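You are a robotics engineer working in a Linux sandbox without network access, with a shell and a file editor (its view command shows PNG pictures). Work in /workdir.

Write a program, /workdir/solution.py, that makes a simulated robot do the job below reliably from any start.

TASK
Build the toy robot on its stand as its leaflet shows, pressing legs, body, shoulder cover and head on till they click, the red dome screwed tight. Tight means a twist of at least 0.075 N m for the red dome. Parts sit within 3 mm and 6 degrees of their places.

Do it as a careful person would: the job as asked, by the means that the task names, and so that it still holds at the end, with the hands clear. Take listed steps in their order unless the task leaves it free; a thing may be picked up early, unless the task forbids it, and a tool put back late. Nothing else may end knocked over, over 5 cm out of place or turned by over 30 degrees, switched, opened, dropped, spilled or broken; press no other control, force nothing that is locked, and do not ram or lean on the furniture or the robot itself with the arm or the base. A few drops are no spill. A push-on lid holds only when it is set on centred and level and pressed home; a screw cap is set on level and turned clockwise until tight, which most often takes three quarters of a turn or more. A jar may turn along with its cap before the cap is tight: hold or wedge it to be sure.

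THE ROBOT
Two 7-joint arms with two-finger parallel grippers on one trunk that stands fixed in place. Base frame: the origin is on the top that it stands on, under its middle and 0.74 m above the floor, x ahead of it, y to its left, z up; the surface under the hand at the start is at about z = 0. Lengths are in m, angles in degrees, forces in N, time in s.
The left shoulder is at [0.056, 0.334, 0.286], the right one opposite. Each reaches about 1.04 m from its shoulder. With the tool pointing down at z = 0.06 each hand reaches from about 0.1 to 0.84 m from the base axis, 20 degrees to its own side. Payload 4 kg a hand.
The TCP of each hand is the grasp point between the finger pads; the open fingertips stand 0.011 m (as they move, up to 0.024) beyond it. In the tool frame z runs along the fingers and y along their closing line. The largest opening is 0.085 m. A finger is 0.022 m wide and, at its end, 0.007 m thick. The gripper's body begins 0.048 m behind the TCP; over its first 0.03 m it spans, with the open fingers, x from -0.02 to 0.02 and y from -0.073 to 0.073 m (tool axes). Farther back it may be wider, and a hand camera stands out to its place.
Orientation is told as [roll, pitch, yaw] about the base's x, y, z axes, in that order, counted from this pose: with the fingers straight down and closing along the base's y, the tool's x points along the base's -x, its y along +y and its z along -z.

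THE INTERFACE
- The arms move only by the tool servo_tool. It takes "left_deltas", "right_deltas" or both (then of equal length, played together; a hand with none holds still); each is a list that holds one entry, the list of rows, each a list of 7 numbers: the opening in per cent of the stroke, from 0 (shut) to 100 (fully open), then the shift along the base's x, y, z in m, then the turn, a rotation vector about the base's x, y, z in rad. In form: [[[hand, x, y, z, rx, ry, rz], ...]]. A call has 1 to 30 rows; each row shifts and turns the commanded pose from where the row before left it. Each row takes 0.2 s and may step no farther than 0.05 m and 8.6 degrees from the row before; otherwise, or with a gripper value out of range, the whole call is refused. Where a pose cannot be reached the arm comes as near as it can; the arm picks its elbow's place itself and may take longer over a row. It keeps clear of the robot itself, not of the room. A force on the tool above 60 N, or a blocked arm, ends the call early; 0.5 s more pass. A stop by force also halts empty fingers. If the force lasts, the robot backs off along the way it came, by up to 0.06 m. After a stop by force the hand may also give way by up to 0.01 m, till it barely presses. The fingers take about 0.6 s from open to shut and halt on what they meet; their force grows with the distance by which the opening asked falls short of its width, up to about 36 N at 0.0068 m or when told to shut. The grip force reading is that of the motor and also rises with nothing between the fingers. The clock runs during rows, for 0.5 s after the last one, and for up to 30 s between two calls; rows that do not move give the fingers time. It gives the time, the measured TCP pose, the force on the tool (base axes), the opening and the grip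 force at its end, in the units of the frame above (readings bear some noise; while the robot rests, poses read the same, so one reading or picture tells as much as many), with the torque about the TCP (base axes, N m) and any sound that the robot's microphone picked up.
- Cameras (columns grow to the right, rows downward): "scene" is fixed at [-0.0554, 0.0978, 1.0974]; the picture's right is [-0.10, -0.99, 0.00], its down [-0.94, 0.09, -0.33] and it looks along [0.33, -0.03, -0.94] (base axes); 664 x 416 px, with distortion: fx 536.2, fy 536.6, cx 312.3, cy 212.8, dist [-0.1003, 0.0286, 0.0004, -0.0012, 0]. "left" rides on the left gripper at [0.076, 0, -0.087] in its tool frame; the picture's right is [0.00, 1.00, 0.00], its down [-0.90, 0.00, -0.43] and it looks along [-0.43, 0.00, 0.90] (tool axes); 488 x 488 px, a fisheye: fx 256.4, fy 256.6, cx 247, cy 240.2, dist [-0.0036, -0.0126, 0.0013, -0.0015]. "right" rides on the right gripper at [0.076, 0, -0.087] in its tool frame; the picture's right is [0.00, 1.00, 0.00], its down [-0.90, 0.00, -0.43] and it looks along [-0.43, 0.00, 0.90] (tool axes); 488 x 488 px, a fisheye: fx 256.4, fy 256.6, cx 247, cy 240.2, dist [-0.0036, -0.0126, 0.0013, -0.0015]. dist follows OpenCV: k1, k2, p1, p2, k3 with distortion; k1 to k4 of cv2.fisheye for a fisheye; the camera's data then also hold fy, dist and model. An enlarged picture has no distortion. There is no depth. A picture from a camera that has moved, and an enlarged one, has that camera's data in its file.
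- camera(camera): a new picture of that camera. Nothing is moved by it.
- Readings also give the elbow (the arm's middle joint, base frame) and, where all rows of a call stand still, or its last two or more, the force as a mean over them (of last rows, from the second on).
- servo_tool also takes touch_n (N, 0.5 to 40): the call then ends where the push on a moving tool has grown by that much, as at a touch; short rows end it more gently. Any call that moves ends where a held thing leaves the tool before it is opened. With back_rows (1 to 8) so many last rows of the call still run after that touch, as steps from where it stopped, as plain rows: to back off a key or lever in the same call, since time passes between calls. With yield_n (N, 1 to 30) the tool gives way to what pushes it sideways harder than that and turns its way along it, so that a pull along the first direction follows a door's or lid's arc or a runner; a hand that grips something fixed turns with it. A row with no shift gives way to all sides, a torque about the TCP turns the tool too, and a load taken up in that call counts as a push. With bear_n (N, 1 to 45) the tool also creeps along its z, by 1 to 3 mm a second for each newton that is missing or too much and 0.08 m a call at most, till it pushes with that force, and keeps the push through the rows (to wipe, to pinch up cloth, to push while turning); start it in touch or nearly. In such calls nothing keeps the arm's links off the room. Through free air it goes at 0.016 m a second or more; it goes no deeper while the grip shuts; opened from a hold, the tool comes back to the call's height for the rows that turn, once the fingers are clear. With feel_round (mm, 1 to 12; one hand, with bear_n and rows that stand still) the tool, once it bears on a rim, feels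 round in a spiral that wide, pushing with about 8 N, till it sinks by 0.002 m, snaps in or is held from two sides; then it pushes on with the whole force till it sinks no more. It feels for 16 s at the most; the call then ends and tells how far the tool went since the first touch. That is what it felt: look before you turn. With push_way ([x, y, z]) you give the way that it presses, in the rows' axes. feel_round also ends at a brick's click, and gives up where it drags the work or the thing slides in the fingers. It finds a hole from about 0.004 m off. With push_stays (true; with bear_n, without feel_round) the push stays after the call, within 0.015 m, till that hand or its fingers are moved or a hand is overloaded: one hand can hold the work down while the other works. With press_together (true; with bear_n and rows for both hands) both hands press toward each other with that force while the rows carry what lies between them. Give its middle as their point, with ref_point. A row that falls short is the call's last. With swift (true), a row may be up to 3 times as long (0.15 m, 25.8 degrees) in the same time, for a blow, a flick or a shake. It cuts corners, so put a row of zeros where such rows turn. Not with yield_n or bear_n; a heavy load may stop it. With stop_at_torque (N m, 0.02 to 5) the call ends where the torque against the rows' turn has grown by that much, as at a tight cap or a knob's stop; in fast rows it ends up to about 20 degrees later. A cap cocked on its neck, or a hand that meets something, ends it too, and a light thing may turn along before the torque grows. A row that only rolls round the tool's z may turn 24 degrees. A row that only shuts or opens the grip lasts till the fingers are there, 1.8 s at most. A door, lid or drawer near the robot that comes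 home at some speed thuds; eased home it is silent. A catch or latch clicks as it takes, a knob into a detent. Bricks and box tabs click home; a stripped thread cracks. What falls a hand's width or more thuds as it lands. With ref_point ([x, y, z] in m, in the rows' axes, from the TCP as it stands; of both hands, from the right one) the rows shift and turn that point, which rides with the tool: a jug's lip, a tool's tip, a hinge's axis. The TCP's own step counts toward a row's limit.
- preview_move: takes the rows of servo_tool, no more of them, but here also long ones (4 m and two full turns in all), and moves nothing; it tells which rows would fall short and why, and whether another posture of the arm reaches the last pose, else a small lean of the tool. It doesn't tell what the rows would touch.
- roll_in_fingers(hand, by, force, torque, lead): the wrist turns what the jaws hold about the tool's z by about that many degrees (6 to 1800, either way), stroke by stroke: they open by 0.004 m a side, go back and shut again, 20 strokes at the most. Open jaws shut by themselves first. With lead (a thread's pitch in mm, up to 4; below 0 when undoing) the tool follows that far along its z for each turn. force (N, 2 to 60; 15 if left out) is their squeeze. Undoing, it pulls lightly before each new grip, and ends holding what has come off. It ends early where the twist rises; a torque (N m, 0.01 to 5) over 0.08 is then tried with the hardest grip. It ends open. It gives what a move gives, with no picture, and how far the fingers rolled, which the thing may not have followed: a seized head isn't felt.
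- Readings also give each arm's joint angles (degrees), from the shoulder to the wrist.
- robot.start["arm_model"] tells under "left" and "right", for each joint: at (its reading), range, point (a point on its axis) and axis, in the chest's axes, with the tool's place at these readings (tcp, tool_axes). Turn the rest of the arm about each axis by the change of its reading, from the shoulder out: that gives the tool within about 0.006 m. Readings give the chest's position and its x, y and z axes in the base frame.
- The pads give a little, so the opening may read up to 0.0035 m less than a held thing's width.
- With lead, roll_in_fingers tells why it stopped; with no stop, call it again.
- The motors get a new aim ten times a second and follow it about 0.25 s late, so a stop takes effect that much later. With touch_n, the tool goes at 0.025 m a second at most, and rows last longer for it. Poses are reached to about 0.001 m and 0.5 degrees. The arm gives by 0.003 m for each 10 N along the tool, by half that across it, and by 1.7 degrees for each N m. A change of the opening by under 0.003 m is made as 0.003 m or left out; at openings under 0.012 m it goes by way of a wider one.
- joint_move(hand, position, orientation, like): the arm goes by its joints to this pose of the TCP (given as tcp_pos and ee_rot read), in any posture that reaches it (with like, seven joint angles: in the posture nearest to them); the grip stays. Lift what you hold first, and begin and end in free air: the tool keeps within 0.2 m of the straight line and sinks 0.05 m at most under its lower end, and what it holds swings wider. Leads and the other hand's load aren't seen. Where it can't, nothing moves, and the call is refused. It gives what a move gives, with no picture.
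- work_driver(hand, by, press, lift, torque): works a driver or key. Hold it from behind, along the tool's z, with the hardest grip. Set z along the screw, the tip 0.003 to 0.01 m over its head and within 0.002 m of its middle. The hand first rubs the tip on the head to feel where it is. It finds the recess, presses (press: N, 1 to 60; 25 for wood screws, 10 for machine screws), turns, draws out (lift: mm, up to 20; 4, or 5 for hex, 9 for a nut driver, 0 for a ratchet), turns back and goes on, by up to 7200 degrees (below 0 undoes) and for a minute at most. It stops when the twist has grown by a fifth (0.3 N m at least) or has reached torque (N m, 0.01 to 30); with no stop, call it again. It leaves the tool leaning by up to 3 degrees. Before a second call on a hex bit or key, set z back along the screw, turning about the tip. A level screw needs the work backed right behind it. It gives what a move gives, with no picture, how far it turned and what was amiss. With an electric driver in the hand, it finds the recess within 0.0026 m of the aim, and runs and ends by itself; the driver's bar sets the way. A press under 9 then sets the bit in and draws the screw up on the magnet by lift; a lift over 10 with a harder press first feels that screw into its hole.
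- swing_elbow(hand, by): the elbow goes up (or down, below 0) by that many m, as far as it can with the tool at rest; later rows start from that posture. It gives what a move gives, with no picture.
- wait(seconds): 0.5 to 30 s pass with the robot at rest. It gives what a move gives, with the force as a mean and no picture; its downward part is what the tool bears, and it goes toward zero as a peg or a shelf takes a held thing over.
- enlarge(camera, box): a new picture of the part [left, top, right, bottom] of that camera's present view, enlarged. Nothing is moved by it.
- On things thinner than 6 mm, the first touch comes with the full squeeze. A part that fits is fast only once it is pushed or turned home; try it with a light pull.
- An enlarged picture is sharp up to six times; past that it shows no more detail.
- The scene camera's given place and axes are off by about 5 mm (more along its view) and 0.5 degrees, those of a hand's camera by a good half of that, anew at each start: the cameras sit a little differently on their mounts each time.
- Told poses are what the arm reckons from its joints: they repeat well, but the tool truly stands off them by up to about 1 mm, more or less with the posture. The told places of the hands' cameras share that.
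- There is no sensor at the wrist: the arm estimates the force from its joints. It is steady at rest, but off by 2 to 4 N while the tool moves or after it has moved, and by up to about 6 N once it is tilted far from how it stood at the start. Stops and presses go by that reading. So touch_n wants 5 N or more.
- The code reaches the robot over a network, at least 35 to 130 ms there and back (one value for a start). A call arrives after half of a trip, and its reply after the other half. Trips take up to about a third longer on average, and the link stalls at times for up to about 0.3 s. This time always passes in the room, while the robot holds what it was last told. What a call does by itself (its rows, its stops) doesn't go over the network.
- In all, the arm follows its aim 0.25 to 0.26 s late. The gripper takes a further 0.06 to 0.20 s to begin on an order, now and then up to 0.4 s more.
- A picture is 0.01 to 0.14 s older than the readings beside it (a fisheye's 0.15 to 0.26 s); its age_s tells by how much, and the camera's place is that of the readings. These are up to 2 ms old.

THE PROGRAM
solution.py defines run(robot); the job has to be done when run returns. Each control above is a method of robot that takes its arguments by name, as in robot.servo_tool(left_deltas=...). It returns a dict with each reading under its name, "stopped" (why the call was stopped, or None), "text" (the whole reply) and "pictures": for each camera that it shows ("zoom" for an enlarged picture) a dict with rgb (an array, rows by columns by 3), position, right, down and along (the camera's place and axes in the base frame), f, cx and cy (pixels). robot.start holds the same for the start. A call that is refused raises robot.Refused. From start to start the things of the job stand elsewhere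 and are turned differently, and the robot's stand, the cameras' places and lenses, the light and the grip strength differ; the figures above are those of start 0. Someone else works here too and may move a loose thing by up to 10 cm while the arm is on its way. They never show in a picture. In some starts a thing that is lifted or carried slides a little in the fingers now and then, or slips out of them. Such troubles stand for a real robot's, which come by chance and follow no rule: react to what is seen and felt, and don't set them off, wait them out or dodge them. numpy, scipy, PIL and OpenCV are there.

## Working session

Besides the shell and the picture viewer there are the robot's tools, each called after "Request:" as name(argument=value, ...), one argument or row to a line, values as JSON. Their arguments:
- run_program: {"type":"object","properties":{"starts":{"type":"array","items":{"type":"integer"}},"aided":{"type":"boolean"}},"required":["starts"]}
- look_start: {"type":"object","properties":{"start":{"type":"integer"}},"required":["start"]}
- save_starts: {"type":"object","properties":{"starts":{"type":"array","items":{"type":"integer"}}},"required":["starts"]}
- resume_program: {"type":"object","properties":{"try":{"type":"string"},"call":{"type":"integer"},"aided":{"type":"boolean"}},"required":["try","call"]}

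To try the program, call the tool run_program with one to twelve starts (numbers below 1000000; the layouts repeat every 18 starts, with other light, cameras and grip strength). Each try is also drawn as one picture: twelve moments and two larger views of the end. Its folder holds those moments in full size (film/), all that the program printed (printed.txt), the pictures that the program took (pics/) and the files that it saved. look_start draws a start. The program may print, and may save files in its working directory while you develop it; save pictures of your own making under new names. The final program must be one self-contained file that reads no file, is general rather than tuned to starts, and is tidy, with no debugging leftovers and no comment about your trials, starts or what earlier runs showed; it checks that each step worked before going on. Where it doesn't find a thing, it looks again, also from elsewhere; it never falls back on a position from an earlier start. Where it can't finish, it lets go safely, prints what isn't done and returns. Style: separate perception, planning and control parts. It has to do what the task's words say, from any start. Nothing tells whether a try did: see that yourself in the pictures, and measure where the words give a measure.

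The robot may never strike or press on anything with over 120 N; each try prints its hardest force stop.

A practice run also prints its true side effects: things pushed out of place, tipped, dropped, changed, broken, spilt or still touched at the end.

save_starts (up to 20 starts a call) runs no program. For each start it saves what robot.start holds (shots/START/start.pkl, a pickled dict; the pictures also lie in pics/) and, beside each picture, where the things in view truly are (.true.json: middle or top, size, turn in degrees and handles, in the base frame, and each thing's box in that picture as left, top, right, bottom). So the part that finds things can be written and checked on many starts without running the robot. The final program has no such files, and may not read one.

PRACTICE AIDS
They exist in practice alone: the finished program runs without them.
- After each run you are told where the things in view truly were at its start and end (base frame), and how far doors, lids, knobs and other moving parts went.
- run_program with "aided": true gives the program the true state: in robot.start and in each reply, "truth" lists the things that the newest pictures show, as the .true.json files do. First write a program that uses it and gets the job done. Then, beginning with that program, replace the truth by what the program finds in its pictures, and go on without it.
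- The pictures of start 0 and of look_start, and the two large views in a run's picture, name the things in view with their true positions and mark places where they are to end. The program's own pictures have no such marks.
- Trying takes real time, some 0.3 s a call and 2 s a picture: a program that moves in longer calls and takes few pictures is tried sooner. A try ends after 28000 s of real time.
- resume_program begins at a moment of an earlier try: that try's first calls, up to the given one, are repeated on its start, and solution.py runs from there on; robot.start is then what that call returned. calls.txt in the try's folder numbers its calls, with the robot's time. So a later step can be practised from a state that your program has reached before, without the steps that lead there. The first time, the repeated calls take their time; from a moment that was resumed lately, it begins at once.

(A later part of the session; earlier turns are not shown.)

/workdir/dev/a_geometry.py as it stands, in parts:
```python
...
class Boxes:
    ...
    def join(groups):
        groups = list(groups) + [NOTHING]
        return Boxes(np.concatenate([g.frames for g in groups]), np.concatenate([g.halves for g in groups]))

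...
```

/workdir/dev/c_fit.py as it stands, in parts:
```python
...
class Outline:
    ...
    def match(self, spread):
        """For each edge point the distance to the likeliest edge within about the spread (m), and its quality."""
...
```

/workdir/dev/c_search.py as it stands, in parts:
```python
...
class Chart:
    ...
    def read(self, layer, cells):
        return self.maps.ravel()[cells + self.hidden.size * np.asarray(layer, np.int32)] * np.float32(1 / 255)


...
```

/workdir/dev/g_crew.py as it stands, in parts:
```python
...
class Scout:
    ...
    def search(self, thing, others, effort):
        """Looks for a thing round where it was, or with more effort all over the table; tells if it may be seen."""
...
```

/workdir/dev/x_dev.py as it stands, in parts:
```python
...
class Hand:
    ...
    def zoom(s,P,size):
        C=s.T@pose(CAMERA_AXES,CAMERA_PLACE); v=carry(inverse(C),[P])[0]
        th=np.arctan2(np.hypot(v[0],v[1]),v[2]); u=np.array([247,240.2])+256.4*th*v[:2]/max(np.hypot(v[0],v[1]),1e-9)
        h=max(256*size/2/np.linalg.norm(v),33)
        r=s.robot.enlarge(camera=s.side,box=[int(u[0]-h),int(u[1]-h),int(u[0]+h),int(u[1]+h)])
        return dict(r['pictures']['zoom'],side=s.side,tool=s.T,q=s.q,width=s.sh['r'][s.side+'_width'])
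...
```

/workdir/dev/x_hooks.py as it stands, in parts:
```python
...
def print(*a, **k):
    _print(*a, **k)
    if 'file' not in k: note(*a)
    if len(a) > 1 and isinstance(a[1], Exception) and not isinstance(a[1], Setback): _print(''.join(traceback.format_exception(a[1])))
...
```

Request:
run_program(
  starts=[264,265,266,267,268,269,270,271,272],
  aided=false,
)

```text
start 264: the program ran to its end; ended at 3860 s after 2440 calls; force stops 0; side effects: none; picture: runs/051_start264/film.png
truly, at the start (base frame, m): robot stand middle [0.362, 0.55, 0.009], turned -152.0 degrees; robot foot middle [0.284, 0.698, 0.021], turned -35.0 degrees; robot foot middle [0.183, 0.795, 0.017], turned -51.0 degrees; robot hip block middle [0.384, 0.712, 0.023], turned 109.0 degrees; green battery middle [0.46, 0.798, 0.025], turned 53.0 degrees; green battery middle [0.289, 0.754, 0.034], turned 116.0 degrees; robot chest panel middle [0.218, 0.956, 0.006], turned 26.0 degrees; robot arm middle [0.442, 0.161, 0.013], turned 126.0 degrees; robot arm middle [0.329, 0.276, 0.02], turned 53.0 degrees; robot collar middle [0.217, 0.269, 0.014], turned -111.0 degrees; robot antenna middle [0.41, 0.375, 0.037], turned -90.0 degrees; robot antenna middle [0.375, 0.305, 0.037], turned -90.0 degrees; robot leg middle [0.456, 0.715, 0.015], turned 0.0 degrees; robot leg middle [0.326, 0.797, 0.02], turned 18.0 degrees; robot body middle [0.458, 0.905, 0.033], turned 39.0 degrees; robot shoulder cover middle [0.199, 0.412, 0.028], turned 58.0 degrees
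truly, at the end (base frame, m): robot stand middle [0.362, 0.55, 0.009], turned -152.0 degrees; robot foot middle [0.384, 0.561, 0.024], turned -152.0 degrees; robot foot middle [0.34, 0.538, 0.024], turned -153.0 degrees; robot hip block middle [0.365, 0.543, 0.09], turned 29.0 degrees; green battery middle [0.353, 0.529, 0.145], turned 105.0 degrees; green battery middle [0.384, 0.545, 0.145], turned -43.0 degrees; robot chest panel middle [0.349, 0.573, 0.129], turned -151.0 degrees; robot arm middle [0.412, 0.569, 0.117], turned 29.0 degrees; robot arm middle [0.318, 0.517, 0.117], turned -151.0 degrees; robot collar middle [0.364, 0.544, 0.181], turned -81.0 degrees; robot antenna middle [0.345, 0.533, 0.24], turned 67.0 degrees; robot leg middle [0.388, 0.554, 0.056], turned 117.0 degrees; robot leg middle [0.343, 0.531, 0.056], turned 116.0 degrees; robot body middle [0.364, 0.546, 0.129], turned -151.0 degrees; robot shoulder cover middle [0.365, 0.543, 0.177], turned -151.0 degrees; red dome middle [0.365, 0.543, 0.238], turned -13.0 degrees
Setback: the foot slipped out of the fingers
Setback: the hip slipped out of the fingers
Setback: the body slid in the fingers
Setback: the body slid in the fingers
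Setback: the cover slipped out of the fingers
Setback: the cover slid in the fingers
Setback: the antenna slipped out of the fingers
Setback: no antenna was found that can be gripped
Setback: no antenna was found that can be gripped
Setback: the fingers did not get a proper hold of the antenna
Setback: the fingers did not get a proper hold of the antenna
Setback: no antenna was found that can be gripped
Setback: no antenna was found that can be gripped
Given up: the antenna could not be fitted
Not done: antenna

start 265: the program ran to its end; ended at 2671 s after 1762 calls; force stops 0; side effects: none; picture: runs/051_start265/film.png
truly, at the start (base frame, m): robot stand middle [0.285, 0.05, 0.009], turned -90.0 degrees; robot foot middle [0.253, 0.177, 0.021], turned -28.0 degrees; robot foot middle [0.223, 0.254, 0.021], turned 127.0 degrees; robot hip block middle [0.4, 0.158, 0.022], turned 116.0 degrees; green battery middle [0.344, 0.361, 0.034], turned 115.0 degrees; green battery middle [0.303, 0.187, 0.034], turned 14.0 degrees; robot chest panel middle [0.219, 0.458, 0.006], turned 56.0 degrees; robot arm middle [0.308, -0.215, 0.02], turned -126.0 degrees; robot arm middle [0.435, -0.322, 0.018], turned -42.0 degrees; robot collar middle [0.455, -0.214, 0.01], turned 21.0 degrees; robot antenna middle [0.41, -0.125, 0.037], turned -90.0 degrees; robot antenna middle [0.375, -0.195, 0.037], turned -90.0 degrees; robot leg middle [0.306, 0.268, 0.02], turned 60.0 degrees; robot leg middle [0.407, 0.275, 0.02], turned 127.0 degrees; robot body middle [0.447, 0.433, 0.033], turned 78.0 degrees; robot shoulder cover middle [0.244, -0.079, 0.03], turned 156.0 degrees
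truly, at the end (base frame, m): robot stand middle [0.344, 0.023, 0.009], turned -89.0 degrees; robot foot middle [0.344, -0.002, 0.024], turned -90.0 degrees; robot foot middle [0.344, 0.048, 0.024], turned -90.0 degrees; robot hip block middle [0.352, 0.023, 0.09], turned 91.0 degrees; green battery middle [0.36, 0.006, 0.145], turned 155.0 degrees; green battery middle [0.358, 0.04, 0.145], turned 115.0 degrees; robot chest panel middle [0.317, 0.022, 0.129], turned -89.0 degrees; robot arm middle [0.353, -0.031, 0.117], turned -88.0 degrees; robot arm middle [0.35, 0.077, 0.117], turned 94.0 degrees; robot collar middle [0.352, 0.023, 0.181], turned -150.0 degrees; robot antenna middle [0.352, 0.044, 0.24], turned 96.0 degrees; robot antenna middle [0.353, 0.001, 0.24], turned 80.0 degrees; robot leg middle [0.352, 0.048, 0.056], turned -90.0 degrees; robot leg middle [0.352, -0.002, 0.056], turned -90.0 degrees; robot body middle [0.349, 0.023, 0.129], turned -89.0 degrees; robot shoulder cover middle [0.352, 0.023, 0.177], turned -90.0 degrees

start 266: the program ran to its end; ended at 2727 s after 1639 calls; force stops 0; side effects: none; picture: runs/051_start266/film.png
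truly, at the start (base frame, m): robot stand middle [0.229, -0.01, 0.009], turned -24.0 degrees; robot foot middle [0.19, 0.109, 0.021], turned 96.0 degrees; robot foot middle [0.408, 0.327, 0.012], turned -175.0 degrees; robot hip block middle [0.395, 0.164, 0.022], turned -33.0 degrees; green battery middle [0.216, 0.224, 0.034], turned -38.0 degrees; green battery middle [0.173, 0.215, 0.034], turned 95.0 degrees; robot chest panel middle [0.229, 0.337, 0.019], turned 156.0 degrees; robot arm middle [0.188, -0.284, 0.02], turned 20.0 degrees; robot arm middle [0.34, -0.422, 0.011], turned 124.0 degrees; robot collar middle [0.289, -0.15, 0.014], turned 41.0 degrees; robot antenna middle [0.36, -0.175, 0.037], turned -90.0 degrees; robot antenna middle [0.325, -0.245, 0.037], turned -90.0 degrees; robot leg middle [0.296, 0.156, 0.02], turned -178.0 degrees; robot leg middle [0.413, 0.081, 0.011], turned -65.0 degrees; robot body middle [0.337, 0.292, 0.044], turned -89.0 degrees; robot shoulder cover middle [0.198, -0.146, 0.03], turned -1.0 degrees
truly, at the end (base frame, m): robot stand middle [0.229, -0.01, 0.009], turned -24.0 degrees; robot foot middle [0.251, -0.021, 0.024], turned -24.0 degrees; robot foot middle [0.206, 0.0, 0.024], turned -24.0 degrees; robot hip block middle [0.231, -0.003, 0.09], turned -23.0 degrees; green battery middle [0.25, -0.003, 0.145], turned 86.0 degrees; green battery middle [0.217, 0.011, 0.145], turned 161.0 degrees; robot chest panel middle [0.217, -0.035, 0.129], turned -23.0 degrees; robot arm middle [0.181, 0.018, 0.117], turned 159.0 degrees; robot arm middle [0.281, -0.024, 0.117], turned -20.0 degrees; robot collar middle [0.231, -0.002, 0.181], turned 40.0 degrees; robot antenna middle [0.211, 0.006, 0.24], turned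 172.0 degrees; robot antenna middle [0.25, -0.011, 0.24], turned 7.0 degrees; robot leg middle [0.209, 0.007, 0.056], turned -24.0 degrees; robot leg middle [0.254, -0.013, 0.056], turned 66.0 degrees; robot body middle [0.23, -0.006, 0.129], turned -23.0 degrees; robot shoulder cover middle [0.231, -0.003, 0.177], turned -23.0 degrees
Setback: the arm slid in the fingers
Setback: the arm slid in the fingers

start 267: the program ran to its end; ended at 2731 s after 1709 calls; force stops 0; side effects: none; picture: runs/051_start267/film.png
truly, at the start (base frame, m): robot stand middle [0.228, 0.537, 0.009], turned 12.0 degrees; robot foot middle [0.172, 0.707, 0.012], turned 62.0 degrees; robot foot middle [0.273, 0.763, 0.021], turned 40.0 degrees; robot hip block middle [0.45, 0.675, 0.02], turned -83.0 degrees; green battery middle [0.288, 0.819, 0.034], turned 153.0 degrees; green battery middle [0.301, 0.886, 0.034], turned -67.0 degrees; robot chest panel middle [0.158, 0.893, 0.009], turned -29.0 degrees; robot arm middle [0.278, 0.302, 0.02], turned -22.0 degrees; robot arm middle [0.415, 0.264, 0.02], turned 93.0 degrees; robot collar middle [0.199, 0.18, 0.005], turned -101.0 degrees; robot antenna middle [0.423, 0.382, 0.037], turned -89.0 degrees; robot antenna middle [0.389, 0.311, 0.037], turned -89.0 degrees; robot leg middle [0.334, 0.703, 0.042], turned -90.0 degrees; robot leg middle [0.21, 0.82, 0.02], turned 175.0 degrees; robot body middle [0.449, 0.879, 0.034], turned -60.0 degrees; robot shoulder cover middle [0.229, 0.392, 0.03], turned 93.0 degrees
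truly, at the end (base frame, m): robot stand middle [0.228, 0.537, 0.009], turned 12.0 degrees; robot foot middle [0.203, 0.533, 0.024], turned 11.0 degrees; robot foot middle [0.252, 0.542, 0.024], turned 12.0 degrees; robot hip block middle [0.226, 0.546, 0.09], turned -169.0 degrees; green battery middle [0.242, 0.557, 0.145], turned 114.0 degrees; robot chest panel middle [0.233, 0.512, 0.129], turned 11.0 degrees; robot arm middle [0.279, 0.556, 0.117], turned 11.0 degrees; robot arm middle [0.173, 0.535, 0.117], turned -169.0 degrees; robot collar middle [0.227, 0.546, 0.181], turned 27.0 degrees; robot antenna middle [0.247, 0.551, 0.24], turned 24.0 degrees; robot antenna middle [0.205, 0.542, 0.24], turned 167.0 degrees; robot leg middle [0.251, 0.55, 0.056], turned -78.0 degrees; robot leg middle [0.201, 0.541, 0.056], turned -169.0 degrees; robot body middle [0.227, 0.543, 0.129], turned 11.0 degrees; robot shoulder cover middle [0.226, 0.546, 0.177], turned 11.0 degrees; robot head middle [0.226, 0.546, 0.21], turned 11.0 degrees
Setback: the leg slipped out of the fingers
Setback: the arm slipped out of the fingers

start 268: the program ran to its end; ended at 1613 s after 997 calls; force stops 0; side effects: none; picture: runs/051_start268/film.png
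truly, at the start (base frame, m): robot stand middle [0.299, 0.517, 0.009], turned 171.0 degrees; robot foot middle [0.142, 0.648, 0.018], turned 54.0 degrees; robot foot middle [0.214, 0.744, 0.021], turned -72.0 degrees; robot hip block middle [0.387, 0.674, 0.023], turned 16.0 degrees; green battery middle [0.346, 0.735, 0.034], turned -156.0 degrees; green battery middle [0.414, 0.789, 0.025], turned 160.0 degrees; robot chest panel middle [0.107, 0.829, 0.009], turned -117.0 degrees; robot arm middle [0.172, 0.231, 0.017], turned -66.0 degrees; robot arm middle [0.285, 0.321, 0.02], turned 137.0 degrees; robot collar middle [0.136, 0.137, 0.005], turned -169.0 degrees; robot antenna middle [0.373, 0.323, 0.037], turned -91.0 degrees; robot antenna middle [0.337, 0.253, 0.037], turned -91.0 degrees; robot leg middle [0.313, 0.642, 0.02], turned -70.0 degrees; robot leg middle [0.274, 0.77, 0.02], turned 0.0 degrees; robot body middle [0.391, 0.901, 0.029], turned 153.0 degrees; robot shoulder cover middle [0.203, 0.36, 0.03], turned -61.0 degrees
truly, at the end (base frame, m): robot stand middle [0.299, 0.517, 0.009], turned 171.0 degrees; robot foot middle [0.324, 0.513, 0.024], turned 171.0 degrees; robot foot middle [0.214, 0.529, 0.031], turned -9.0 degrees; robot hip block middle [0.227, 0.738, 0.023], turned 0.0 degrees; green battery middle [0.346, 0.735, 0.034], turned -156.0 degrees; green battery middle [0.414, 0.789, 0.025], turned 160.0 degrees; robot chest panel middle [0.107, 0.829, 0.009], turned -117.0 degrees; robot arm middle [0.172, 0.231, 0.017], turned -66.0 degrees; robot arm middle [0.285, 0.321, 0.02], turned 137.0 degrees; robot collar middle [0.136, 0.137, 0.005], turned -169.0 degrees; robot antenna middle [0.373, 0.323, 0.037], turned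 -91.0 degrees; robot antenna middle [0.337, 0.253, 0.037], turned -91.0 degrees; robot leg middle [0.185, 0.519, 0.018], turned -8.0 degrees; robot leg middle [0.323, 0.505, 0.056], turned -8.0 degrees; robot body middle [0.391, 0.901, 0.029], turned 153.0 degrees; robot shoulder cover middle [0.203, 0.36, 0.03], turned -61.0 degrees
Setback: the leg is not where it should be
Setback: the leg is not where it should be
Setback: the leg is not where it should be
Setback: the leg is not where it should be
Setback: the leg is not where it should be
Setback: the leg is not where it should be
Setback: the leg is not where it should be
Setback: the leg is not where it should be
Setback: the leg is not where it should be
Given up: the hip could not be fitted
Not done: hip, body, battery, panel, cover, arm, collar, head, dome, antenna

start 269: the program ran to its end; ended at 3560 s after 2122 calls; force stops 0; side effects: none; picture: runs/051_start269/film.png
truly, at the start (base frame, m): robot stand middle [0.226, 0.021, 0.009], turned 96.0 degrees; robot foot middle [0.2, 0.145, 0.021], turned -90.0 degrees; robot foot middle [0.146, 0.201, 0.018], turned 108.0 degrees; robot hip block middle [0.323, 0.219, 0.023], turned -53.0 degrees; green battery middle [0.262, 0.279, 0.034], turned -15.0 degrees; green battery middle [0.206, 0.215, 0.034], turned -60.0 degrees; robot chest panel middle [0.236, 0.315, 0.018], turned 13.0 degrees; robot arm middle [0.249, -0.298, 0.02], turned -13.0 degrees; robot arm middle [0.262, -0.225, 0.02], turned -41.0 degrees; robot collar middle [0.342, -0.12, 0.014], turned -71.0 degrees; robot antenna middle [0.36, -0.175, 0.037], turned -90.0 degrees; robot antenna middle [0.325, -0.245, 0.037], turned -90.0 degrees; robot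 leg middle [0.136, 0.267, 0.012], turned -161.0 degrees; robot leg middle [0.408, 0.162, 0.011], turned -11.0 degrees; robot body middle [0.4, 0.337, 0.034], turned 126.0 degrees; robot shoulder cover middle [0.212, -0.11, 0.03], turned 111.0 degrees
truly, at the end (base frame, m): robot stand middle [0.226, 0.021, 0.009], turned 96.0 degrees; robot foot middle [0.228, -0.004, 0.024], turned 96.0 degrees; robot foot middle [0.224, 0.046, 0.024], turned 96.0 degrees; robot hip block middle [0.218, 0.021, 0.09], turned -84.0 degrees; green battery middle [0.209, 0.038, 0.145], turned 160.0 degrees; green battery middle [0.213, 0.003, 0.145], turned -64.0 degrees; robot chest panel middle [0.252, 0.025, 0.129], turned 96.0 degrees; robot arm middle [0.212, 0.075, 0.117], turned 98.0 degrees; robot arm middle [0.223, -0.033, 0.117], turned -83.0 degrees; robot collar middle [0.217, 0.02, 0.181], turned 125.0 degrees; robot antenna middle [0.131, 0.038, 0.005], turned -72.0 degrees; robot antenna middle [0.22, -0.001, 0.24], turned -42.0 degrees; robot leg middle [0.216, 0.045, 0.056], turned 6.0 degrees; robot leg middle [0.22, -0.005, 0.056], turned -84.0 degrees; robot body middle [0.221, 0.021, 0.129], turned 96.0 degrees; robot shoulder cover middle [0.218, 0.021, 0.177], turned 96.0 degrees
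Setback: the leg slipped out of the fingers
Setback: the cover slipped out of the fingers
Setback: the antenna slipped out of the fingers
Setback: no antenna was found that can be gripped
Setback: no antenna was found that can be gripped
Setback: no antenna was found that can be gripped
Setback: no antenna was found that can be gripped
Given up: the antenna could not be fitted
Not done: antenna

start 270: the program ran to its end; ended at 2885 s after 1839 calls; force stops 0; side effects: none; picture: runs/051_start270/film.png
truly, at the start (base frame, m): robot stand middle [0.259, 0.104, 0.009], turned -91.0 degrees; robot foot middle [0.194, 0.225, 0.018], turned -91.0 degrees; robot foot middle [0.305, 0.355, 0.021], turned 111.0 degrees; robot hip block middle [0.389, 0.227, 0.023], turned -87.0 degrees; green battery middle [0.464, 0.215, 0.025], turned -154.0 degrees; green battery middle [0.212, 0.322, 0.034], turned 119.0 degrees; robot chest panel middle [0.251, 0.517, 0.009], turned -172.0 degrees; robot arm middle [0.33, -0.204, 0.02], turned -85.0 degrees; robot arm middle [0.433, -0.328, 0.013], turned 111.0 degrees; robot collar middle [0.187, -0.258, 0.005], turned -131.0 degrees; robot antenna middle [0.418, -0.087, 0.037], turned -87.0 degrees; robot antenna middle [0.387, -0.159, 0.037], turned -87.0 degrees; robot leg middle [0.287, 0.299, 0.02], turned 11.0 degrees; robot leg middle [0.335, 0.5, 0.012], turned 62.0 degrees; robot body middle [0.453, 0.392, 0.03], turned -108.0 degrees; robot shoulder cover middle [0.189, -0.034, 0.025], turned -88.0 degrees
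truly, at the end (base frame, m): robot stand middle [0.259, 0.104, 0.009], turned -91.0 degrees; robot foot middle [0.259, 0.079, 0.024], turned -91.0 degrees; robot foot middle [0.259, 0.129, 0.024], turned -91.0 degrees; robot hip block middle [0.267, 0.103, 0.09], turned 89.0 degrees; green battery middle [0.041, 0.058, 0.007], turned -13.0 degrees; green battery middle [0.275, 0.119, 0.145], turned -12.0 degrees; robot chest panel middle [0.251, 0.517, 0.009], turned -172.0 degrees; robot arm middle [0.33, -0.204, 0.02], turned -85.0 degrees; robot arm middle [0.433, -0.328, 0.013], turned 111.0 degrees; robot collar middle [0.187, -0.258, 0.005], turned -131.0 degrees; robot antenna middle [0.418, -0.087, 0.037], turned -87.0 degrees; robot antenna middle [0.387, -0.159, 0.037], turned -87.0 degrees; robot leg middle [0.267, 0.128, 0.056], turned 0.0 degrees; robot leg middle [0.267, 0.078, 0.056], turned 0.0 degrees; robot body middle [0.264, 0.103, 0.129], turned -91.0 degrees; robot shoulder cover middle [0.189, -0.034, 0.025], turned -88.0 degrees
Setback: the foot slipped out of the fingers
Setback: the body slipped out of the fingers
Setback: the body slid in the fingers
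Setback: the battery slipped out of the fingers
Setback: no battery was found that can be gripped
Setback: no battery was found that can be gripped
Setback: no battery was found that can be gripped
Setback: no battery was found that can be gripped
Given up: the battery could not be fitted
Not done: battery, panel, cover, arm, collar, head, dome, antenna

start 271: the program ran to its end; ended at 2832 s after 1798 calls; force stops 0; side effects: none; picture: runs/051_start271/film.png
truly, at the start (base frame, m): robot stand middle [0.332, 0.549, 0.009], turned -120.0 degrees; robot foot middle [0.144, 0.7, 0.012], turned 40.0 degrees; robot foot middle [0.215, 0.779, 0.021], turned -30.0 degrees; robot hip block middle [0.336, 0.802, 0.023], turned 5.0 degrees; green battery middle [0.32, 0.849, 0.034], turned -143.0 degrees; green battery middle [0.465, 0.807, 0.007], turned -90.0 degrees; robot chest panel middle [0.173, 0.898, 0.009], turned 177.0 degrees; robot arm middle [0.485, 0.4, 0.025], turned -169.0 degrees; robot arm middle [0.281, 0.237, 0.02], turned -160.0 degrees; robot collar middle [0.307, 0.271, 0.014], turned 8.0 degrees; robot antenna middle [0.41, 0.375, 0.037], turned -90.0 degrees; robot antenna middle [0.375, 0.305, 0.037], turned -90.0 degrees; robot leg middle [0.282, 0.733, 0.02], turned 139.0 degrees; robot leg middle [0.467, 0.729, 0.011], turned -9.0 degrees; robot body middle [0.402, 0.899, 0.037], turned 8.0 degrees; robot shoulder cover middle [0.201, 0.395, 0.029], turned 7.0 degrees
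truly, at the end (base frame, m): robot stand middle [0.332, 0.549, 0.009], turned -120.0 degrees; robot foot middle [0.319, 0.528, 0.024], turned -120.0 degrees; robot foot middle [0.344, 0.571, 0.024], turned -119.0 degrees; robot hip block middle [0.338, 0.546, 0.09], turned 60.0 degrees; green battery middle [0.353, 0.558, 0.145], turned -124.0 degrees; green battery middle [0.336, 0.528, 0.145], turned -55.0 degrees; robot chest panel middle [0.308, 0.564, 0.129], turned -120.0 degrees; robot arm middle [0.365, 0.593, 0.117], turned 60.0 degrees; robot collar middle [0.338, 0.546, 0.181], turned 135.0 degrees; robot antenna middle [0.328, 0.528, 0.24], turned 149.0 degrees; robot antenna middle [0.349, 0.565, 0.24], turned -45.0 degrees; robot leg middle [0.326, 0.524, 0.056], turned 150.0 degrees; robot leg middle [0.351, 0.567, 0.056], turned 60.0 degrees; robot body middle [0.336, 0.548, 0.129], turned -120.0 degrees; robot shoulder cover middle [0.338, 0.546, 0.177], turned -120.0 degrees; robot head middle [0.338, 0.546, 0.21], turned -120.0 degrees
Setback: the cover slipped out of the fingers
Setback: the antenna slipped out of the fingers
Setback: no antenna was found that can be gripped

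start 272: the program ran to its end; ended at 2355 s after 1594 calls; force stops 0; side effects: bot panel on the floor; picture: runs/051_start272/film.png
truly, at the start (base frame, m): robot stand middle [0.325, 0.54, 0.009], turned -99.0 degrees; robot foot middle [0.096, 0.675, 0.012], turned 174.0 degrees; robot foot middle [0.189, 0.734, 0.017], turned -60.0 degrees; robot hip block middle [0.445, 0.732, 0.022], turned -115.0 degrees; green battery middle [0.457, 0.915, 0.025], turned 13.0 degrees; green battery middle [0.263, 0.765, 0.034], turned -32.0 degrees; robot chest panel middle [0.223, 0.966, 0.009], turned 12.0 degrees; robot arm middle [0.233, 0.175, 0.017], turned -37.0 degrees; robot arm middle [0.391, 0.166, 0.016], turned -146.0 degrees; robot collar middle [0.325, 0.327, 0.014], turned 172.0 degrees; robot antenna middle [0.41, 0.375, 0.037], turned -90.0 degrees; robot antenna middle [0.375, 0.305, 0.037], turned -90.0 degrees; robot leg middle [0.306, 0.734, 0.02], turned 125.0 degrees; robot leg middle [0.461, 0.857, 0.011], turned -78.0 degrees; robot body middle [0.392, 0.86, 0.044], turned -90.0 degrees; robot shoulder cover middle [0.25, 0.385, 0.03], turned -90.0 degrees
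truly, at the end (base frame, m): robot stand middle [0.325, 0.54, 0.009], turned -100.0 degrees; robot foot middle [0.321, 0.516, 0.024], turned -100.0 degrees; robot foot middle [0.33, 0.565, 0.024], turned -99.0 degrees; robot hip block middle [0.334, 0.54, 0.09], turned 80.0 degrees; green battery middle [0.338, 0.521, 0.145], turned 9.0 degrees; green battery middle [0.344, 0.555, 0.145], turned -178.0 degrees; robot chest panel middle [0.339, 0.46, -0.731], turned 46.0 degrees; robot arm middle [0.233, 0.175, 0.017], turned -37.0 degrees; robot arm middle [0.391, 0.166, 0.016], turned -146.0 degrees; robot collar middle [0.325, 0.327, 0.014], turned 172.0 degrees; robot antenna middle [0.41, 0.375, 0.037], turned -90.0 degrees; robot antenna middle [0.375, 0.305, 0.037], turned -90.0 degrees; robot leg middle [0.338, 0.564, 0.056], turned 81.0 degrees; robot leg middle [0.329, 0.514, 0.056], turned -10.0 degrees; robot body middle [0.331, 0.54, 0.129], turned -100.0 degrees; robot shoulder cover middle [0.25, 0.385, 0.03], turned -90.0 degrees
Setback: the foot slipped out of the fingers
Setback: the body slid in the fingers
Setback: the panel slipped out of the fingers
Setback: no panel was found that can be gripped
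Setback: no panel was found that can be gripped
Setback: no panel was found that can be gripped
Setback: no panel was found that can be gripped
Given up: the panel could not be fitted
Not done: panel, cover, arm, collar, head, dome, antenna
```

```bash
cd /workdir/dev; cat ends.py; ls /workdir/runs/051_start264 /workdir/runs/051_start268/film; python3 - <<'E'
import cv2,numpy as np
ims=[cv2.imread(f'/workdir/runs/051_start{k}/film.png') for k in (264,269,270,272)]
ims=[i[600:1000,0:640] for i in ims]
cv2.imwrite('/workdir/pics/m.png',cv2.resize(np.vstack([np.hstack(ims[:2]),np.hstack(ims[2:])]),None,fx=1.3,fy=1.3))
E
```

```text
"""ends.py RUNPREFIX : montage of the last zoom picture and the last film frame of each try"""
import sys,glob,cv2,numpy as np,re,os
ims=[]
for d in sorted(glob.glob(f'/workdir/runs/{sys.argv[1]}_*')):
    f=cv2.imread(sorted(glob.glob(d+'/film/*.png'))[-1])
    zs=sorted(glob.glob(d+'/pics/*zoom.png'),key=lambda p:int(os.path.basename(p).split('_')[0]))
    z=cv2.imread(zs[-1]); h=300
    im=np.hstack([cv2.resize(f,(int(f.shape[1]*h/f.shape[0]),h),interpolation=cv2.INTER_AREA)[:,90:390],cv2.resize(z,(h,h),interpolation=cv2.INTER_AREA)])
    cv2.putText(im,d.split('start')[-1],(4,20),0,0.7,(0,255,255),2); ims.append(im)
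while len(ims)%3: ims.append(0*ims[0])
cv2.imwrite('/workdir/pics/m.png',np.vstack([np.hstack(ims[k:k+3]) for k in range(0,len(ims),3)]))
print(f.shape,len(zs),zs[-1])
/workdir/runs/051_start264:
calls.txt
film
film.png
pics
printed.txt
solution.py

/workdir/runs/051_start268/film:
00_0s.png
01_43s.png
02_93s.png
03_175s.png
04_259s.png
05_368s.png
06_571s.png
07_785s.png
08_1036s.png
09_1221s.png
10_1428s.png
11_1613s.png
```

View /workdir/pics/m.png

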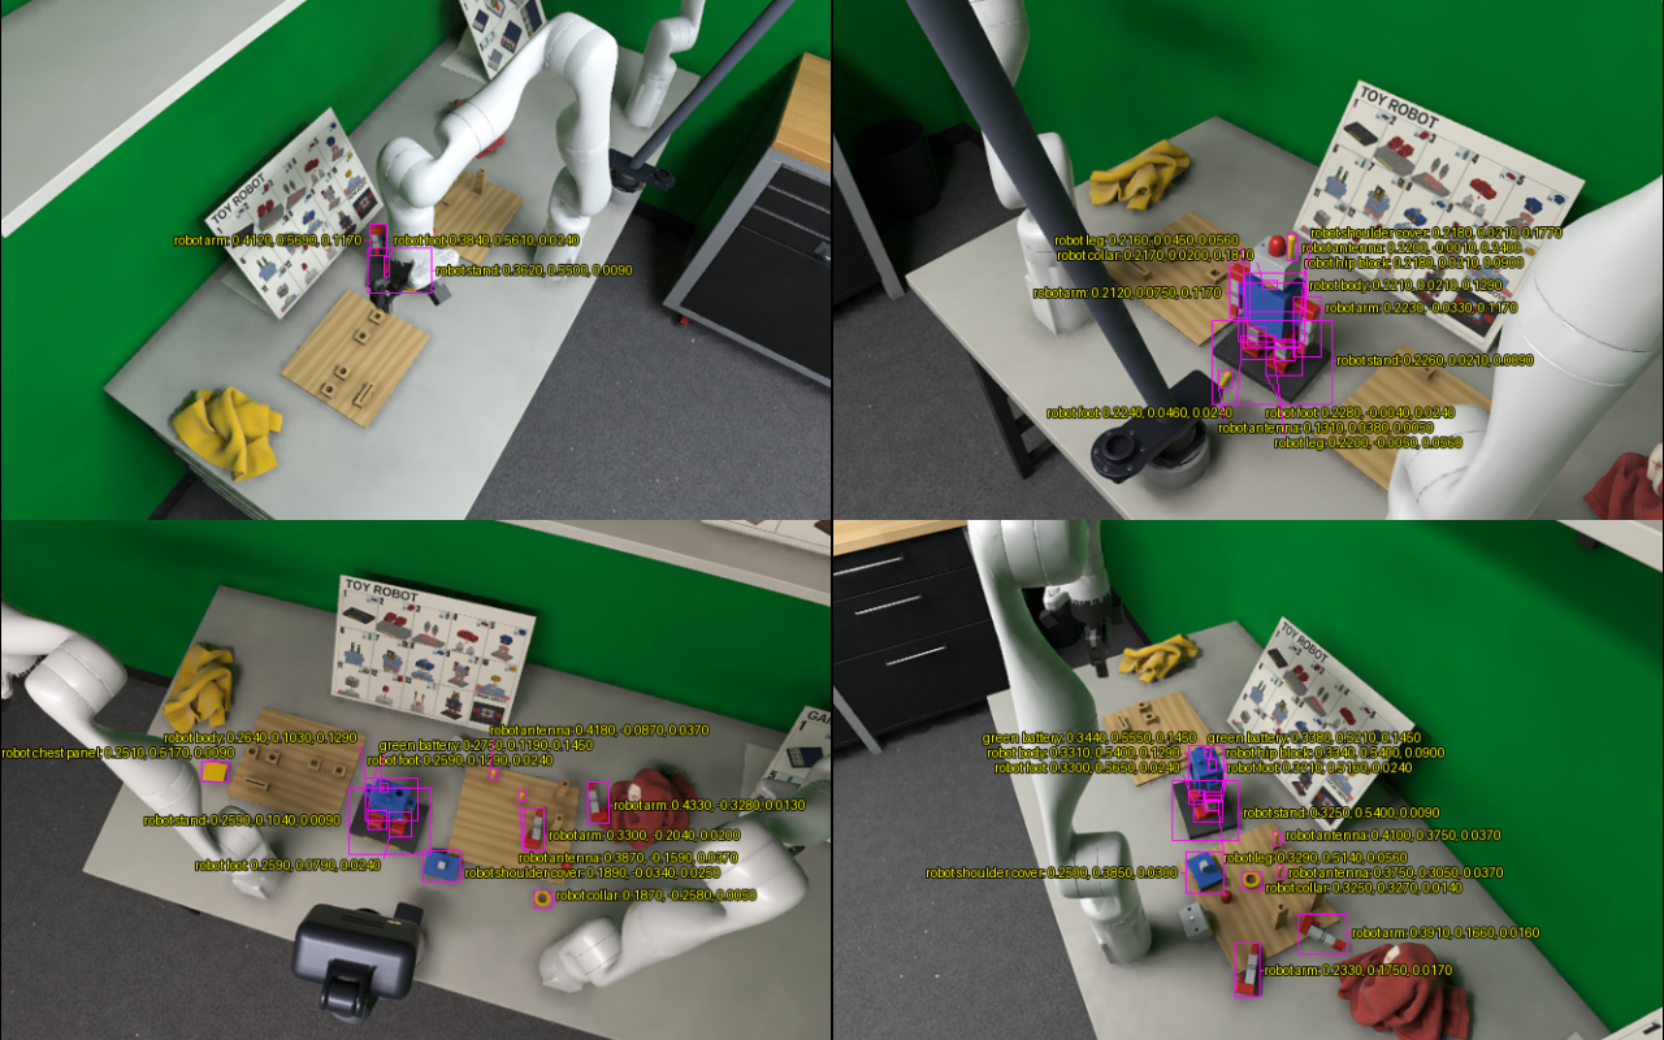

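View /workdir/runs/051_start268/film.png

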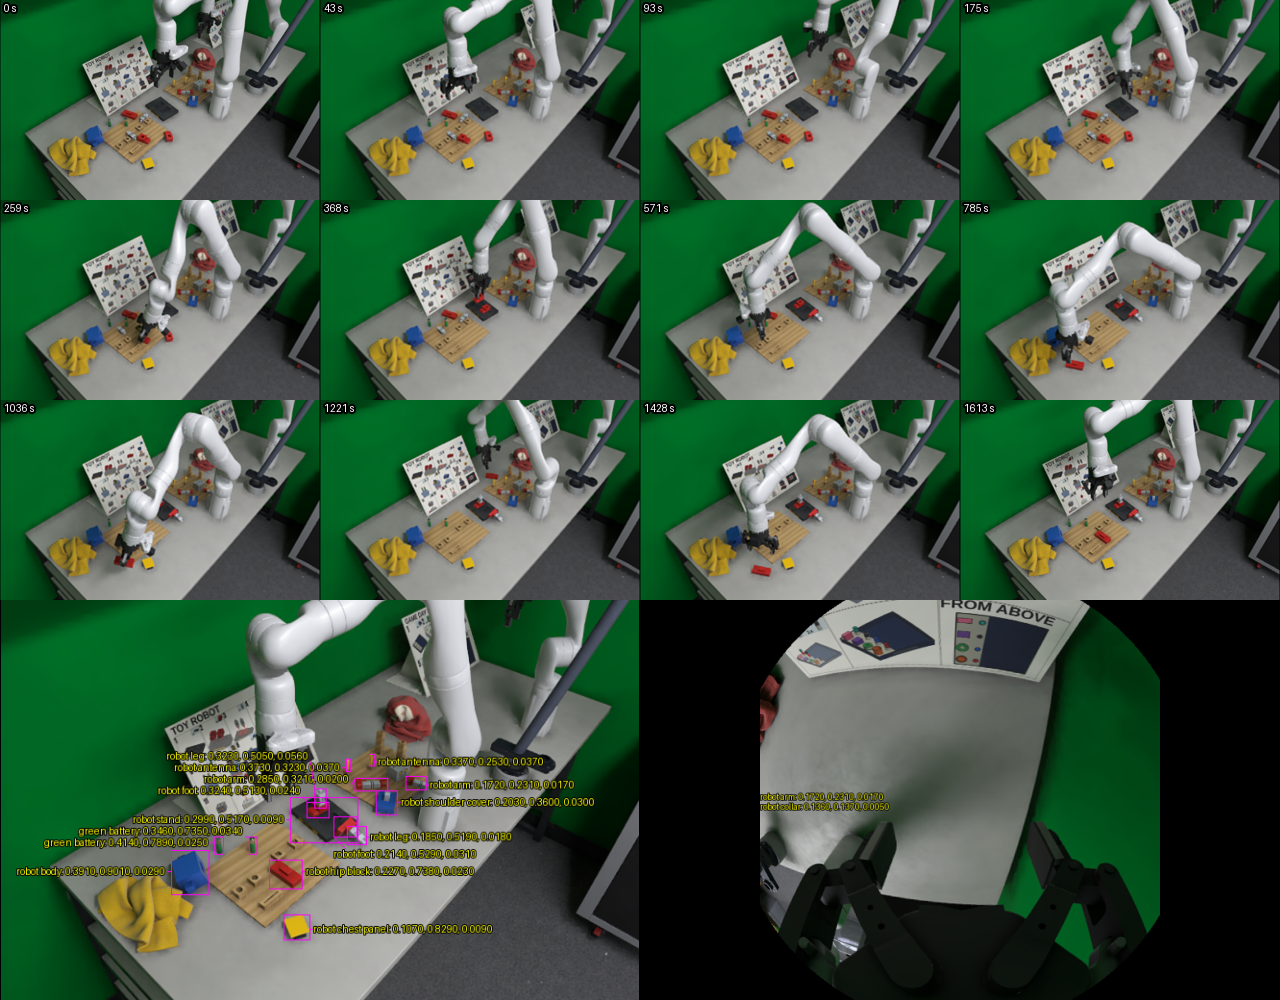

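```bash
cd /workdir/dev; cat > t_slip.py <<'E'
import glob,re
for r in sorted(glob.glob('/workdir/runs/04[0-9]_start*')):
    try: L=open(r+'/log.txt').read().splitlines(); C={int(l.split()[0]):l.split() for l in open(r+'/calls.txt') if l.split()[0].isdigit()}
    except Exception: continue
    g=None
    for i,l in enumerate(L):
        m=re.match(r'\[(\d+) (\d+)s\] (.*)',l)
        if not m: continue
        c=int(m[1])
        if m[3].startswith('gripped'): g=c; placed=''
        if m[3].startswith('placing'): placed='P'
        if 'slipped out' in m[3] and g and c in C:
            s=[x for x in L[i:i+14] if ' search ' in x and 'toy' not in x]
            d=re.search(r'\[([^\]]*)\] \[[^\]]*\] share',s[0]) if s else None
            print(r[-3:],m[3].split()[2],placed,''.join(C[k][3][0] for k in range(g+1,c+1))[-30:],f'{float(C[c][1])-float(C[g][1]):.1f}s',d[1] if d else '')
E
python3 t_slip.py; cd /workdir/runs/051_start268; awk '$2>440 && $2<575' calls.txt | awk '{printf "%s:%s:%s ",$1,int($2),substr($4,1,1)}'; ls pics | grep -c png; head -3 calls.txt; ls pics | sort -n | sed -n 200,206p
```

```text
201 arm  wesj 7.9s -133.09  -26.23  -19.03
211 arm  wesj 10.0s -22.5    5.07 -25.96
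214 arm P wesweswessssswesweswesweswesss 78.5s  11.24  -4.67 -21.4 
216 arm  wes 2.5s -1.53  1.03 11.83
217 battery  wesj 5.4s -69.05  23.21   5.81
217 antenna  wesj 7.6s -27.4   58.35 -22.19
221 body  wesjj 9.7s -108.56   37.41  -15.91
223 foot  wes 3.0s 1.78 0.24 9.82
233 foot P sswessssswesweswesssssweswesws 44.1s 
233 arm  wes 3.3s  0.89 -1.72  8.43
234 battery P ssswesweswesssssweswesweswessj 192.0s -5.88 -4.39 -1.58
235 hip  wes 2.5s -0.41  1.21  9.32
238 arm  wesj 5.5s  7.51 41.88 -4.64
239 arm  wes 3.1s -0.48  0.54 18.15
239 head P wesjjwessjj 24.0s  57.98 -12.65   4.94
239 dome  wesjssssjssssjjj 32.8s  0.55  0.3  -8.22
240 panel  wesjj 8.4s 47.09 72.81  1.77
246 arm  wes 3.0s  -5.22 -16.43   3.77
252 arm  wes 2.6s  0.15  1.76 -1.  
254 arm  wesjj 8.5s  1.54 -5.08 -0.51
254 arm  wes 3.3s  4.85 10.43 -1.29
254 dome  wesj 10.1s 156.99 -50.95   2.15
255 battery  wesj 6.8s -1.52  5.22  7.89
255 arm  wesjj 6.1s  9.31 28.66 -4.78
255 arm  wesj 5.1s -21.72  12.72  -1.19
255 arm  wesj 9.5s -37.42 -16.61 -37.17
255 antenna  wesj 4.8s   6.52  13.47 -12.53
255 antenna  wes 3.3s  -3.25 -15.86   7.1 
256 arm  wes 3.8s 32.01 -3.75 -4.46
261 panel P wesjwess 10.0s 
263 body  weeees 3.1s 6.47 6.43 0.65
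279:441:w 280:441:e 281:442:s 282:443:w 283:443:e 284:444:s 285:445:s 286:447:w 287:447:e 288:448:s 289:450:s 290:451:w 291:451:e 292:452:s 293:452:s 294:454:s 295:456:s 296:457:s 297:458:w 298:458:e 299:459:s 300:460:w 301:460:e 302:461:s 303:462:w 304:462:e 305:463:s 306:464:s 307:465:s 308:467:s 309:468:s 310:469:w 311:469:e 312:470:s 313:471:w 314:471:e 315:472:s 316:473:w 317:473:e 318:474:s 319:474:s 320:476:s 321:478:s 322:479:s 323:480:w 324:480:e 325:481:s 326:482:w 327:482:e 328:483:s 329:484:w 330:484:e 331:485:s 332:485:s 333:487:s 334:489:s 335:490:s 336:491:w 337:491:e 338:492:s 339:493:w 340:493:e 341:493:s 342:495:w 343:495:e 344:496:s 345:497:w 346:497:e 347:499:s 348:500:w 349:500:e 350:502:s 351:503:s 352:504:w 353:504:e 354:505:s 355:507:s 356:508:w 357:508:e 358:509:s 359:510:s 360:512:s 361:515:s 362:518:s 363:519:s 364:520:s 365:522:s 366:523:s 367:524:s 368:526:s 369:527:s 370:528:w 371:528:e 372:529:s 373:531:s 374:532:w 375:532:e 376:533:s 377:534:w 378:534:e 379:537:s 380:538:j 381:543:j 382:547:j 383:549:j 384:550:w 385:550:e 386:558:j 387:559:w 388:559:e 389:562:s 390:563:j 391:564:w 392:564:e 393:571:j 394:572:w 395:572:e 269
1 1.9 s joint_move
2 3.1 s joint_move
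3 4.2 s wait
244_zoom.png
250_zoom.json
250_zoom.png
253_zoom.json
253_zoom.png
257_zoom.json
257_zoom.png
```

```bash
cd /workdir/dev; cat > zs.py <<'E'
"""zs.py RUN t0 t1 [cols size every]: the zoom pictures between two times"""
import sys,glob,cv2,numpy as np,os
d=sorted(glob.glob(f'/workdir/runs/*{sys.argv[1]}'))[-1]; t0,t1=map(float,sys.argv[2:4]); cols,size,every=(list(map(int,sys.argv[4:]))+[8,210,1][len(sys.argv)-4:])
C=[l.split() for l in open(d+'/calls.txt') if l.split()[0].isdigit()]
E=[(int(c[0]),float(c[1])) for c in C if c[3]=='enlarge']
zs=sorted(glob.glob(d+'/pics/*zoom.png'),key=lambda p:int(os.path.basename(p).split('_')[0]))
print(len(E),len(zs)); ims=[]
for (n,t),p in [(e,p) for e,p in zip(E,zs) if t0<=e[1]<=t1][::every]:
    im=cv2.resize(cv2.imread(p),(size,size),interpolation=cv2.INTER_AREA); cv2.putText(im,f'{n} {t:.0f}s',(3,14),0,0.5,(0,255,255),1); ims.append(im)
while len(ims)%cols: ims.append(0*ims[0])
cv2.imwrite('/workdir/pics/m.png',np.vstack([np.hstack(ims[k:k+cols]) for k in range(0,len(ims),cols)]))
E
python3 zs.py 051_start268 368 575 8 200; cp ../pics/m.png ../pics/m268.png; grep -n "class Router" -A95 d_kinematics.py
```

```text
266 266
173:class Router:
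174-    """Finds ways in joint space on which the arm, the hand and its load keep clear."""
175-
176-    def __init__(self, chain, obstacles, hand, ends, seed=0):
177-        self.chain, self.obstacles, self.hand = chain, obstacles, hand
178-        self.ends, self.end_gaps = np.array(ends), chain.room(np.array(ends), obstacles, hand)
179-        self.random = np.random.default_rng(seed)
180-
181-    def clear(self, q):
182-        """Two and a half centimetres are kept, less only close to an end of the way that has less."""
183-        away = np.linalg.norm(q[:, None] - self.ends, axis=-1)
184-        at_ends = np.minimum(self.end_gaps, 0.015) - np.clip(self.end_gaps / 2, 0.001, 0.003)
185-        wanted = np.minimum((at_ends + 0.04 * away).min(1), 0.025)
186-        return self.chain.room(q, self.obstacles, self.hand) > wanted
187-
188-    def passable(self, a, b):
189-        length = np.linalg.norm(b - a)
190-        close = np.array([0.005, 0.012, 0.025]) / max(length, 0.05)
191-        q = a + np.r_[np.linspace(0, 1, int(length / 0.04) + 3), close, 1 - close][:, None] * (b - a)
192-        return self.clear(q[::5]).all() and self.clear(q).all()
193-
194-    def raised(self, q):
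195-        """Postures near q with the tool higher up."""
196-        tool, found = self.chain.forward(q[None])[2][0], []
197-        for way in (EZ, unit(EZ - 0.5 * EX), unit(EZ - tool[:3, 2])):
198-            steps = [q]
199-            for height in np.arange(0.03, 0.25, 0.03):
200-                step = self.chain.follow(steps[-1], [shifted(tool, way * height)])
201-                if step is None:
202-                    break
203-                steps.append(step[-1])
204-            found += steps[2::3]
205-        return [v for v in found if self.passable(q, v)][:5]
206-
207-    def route(self, roundabout=False):
208-        """The postures to pass, from after the first end to the last; None if no way is found."""
209-        start, goal = self.ends
210-        if not roundabout and self.passable(start, goal):
211-            return [goal]
212-        firsts, lasts = [[]] + [[v] for v in self.raised(start)], [[]] + [[v] for v in self.raised(goal)]
213-        ways = sorted(([start] + a + b + [goal] for a in firsts for b in lasts if a or b), key=self.length)
214-        for way in [] if roundabout else ways:
215-            if all(self.passable(a, b) for a, b in zip(way[:3], way[1:])):
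216-                return way[1:]
217-        return self.search([[start] + a for a in firsts], [[goal] + b for b in lasts], roundabout)
218-
219-    @staticmethod
220-    def length(way):
221-        return np.abs(np.diff(way, axis=0)).max(1).sum() + 0.3 * len(way)
222-
223-    def waypoints(self, count=150):
224-        """Easy postures with the tool high over the table and pointing nearly down."""
225-        places = self.chain.forward(self.ends)[2][:, :3, 3]
226-        low, high = (0.15, places[:, 1].min() - 0.1, 0.2), (0.45, places[:, 1].max() + 0.1, 0.45)
227-        R = turn(EZ, self.random.uniform(0, 360, count)) @ rot(self.random.normal(size=(count, 3)) * 0.25) @ TOOL_DOWN
228-        _, q, awkward = self.chain.postures(pose(R, self.random.uniform(low, high, (count, 3))), 10.0)
229-        q = q[awkward < 0.6]
230-        return q[self.clear(q)]
231-
232-    def search(self, from_start, from_goal, roundabout):
233-        """Grows a tree of ways from each end through easy postures until the two meet."""
234-        for q in sorted(self.waypoints(), key=lambda q: self.length([self.ends[0], q, self.ends[1]]))[:60]:
235-            links = []
236-            for tree in (from_start, from_goal):
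237-                nearest = sorted(tree, key=lambda way: np.linalg.norm(way[-1] - q))[:3]
238-                links.append(next((way + [q] for way in nearest if self.passable(way[-1], q)), None))
239-                tree += links[-1:] if links[-1] else []
240-            if all(links):
241-                way = links[0] + links[1][-2::-1]
242-                return (way if roundabout else self.shorten(way))[1:]
243-        return None
244-
245-    def shorten(self, way):
246-        k = 1
247-        while k < len(way) - 1:
248-            if self.passable(way[k - 1], way[k + 1]):
249-                del way[k]
250-            else:
251-                k += 1
252-        return way
253-
254-    def pieces(self, a, b):
255-        """Splits a move by the joints so that the tool stays near the straight line of each piece."""
256-        places = self.chain.forward(np.linspace(a, b, 21))[2][:, :3, 3]
257-        stray = np.linalg.norm(places - np.linspace(places[0], places[-1], 21), axis=1).max()
258-        if stray < 0.12 and places[:, 2].min() > places[[0, -1], 2].min() - 0.03:
259-            return [b]
260-        return self.pieces(a, (a + b) / 2) + self.pieces((a + b) / 2, b)
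```

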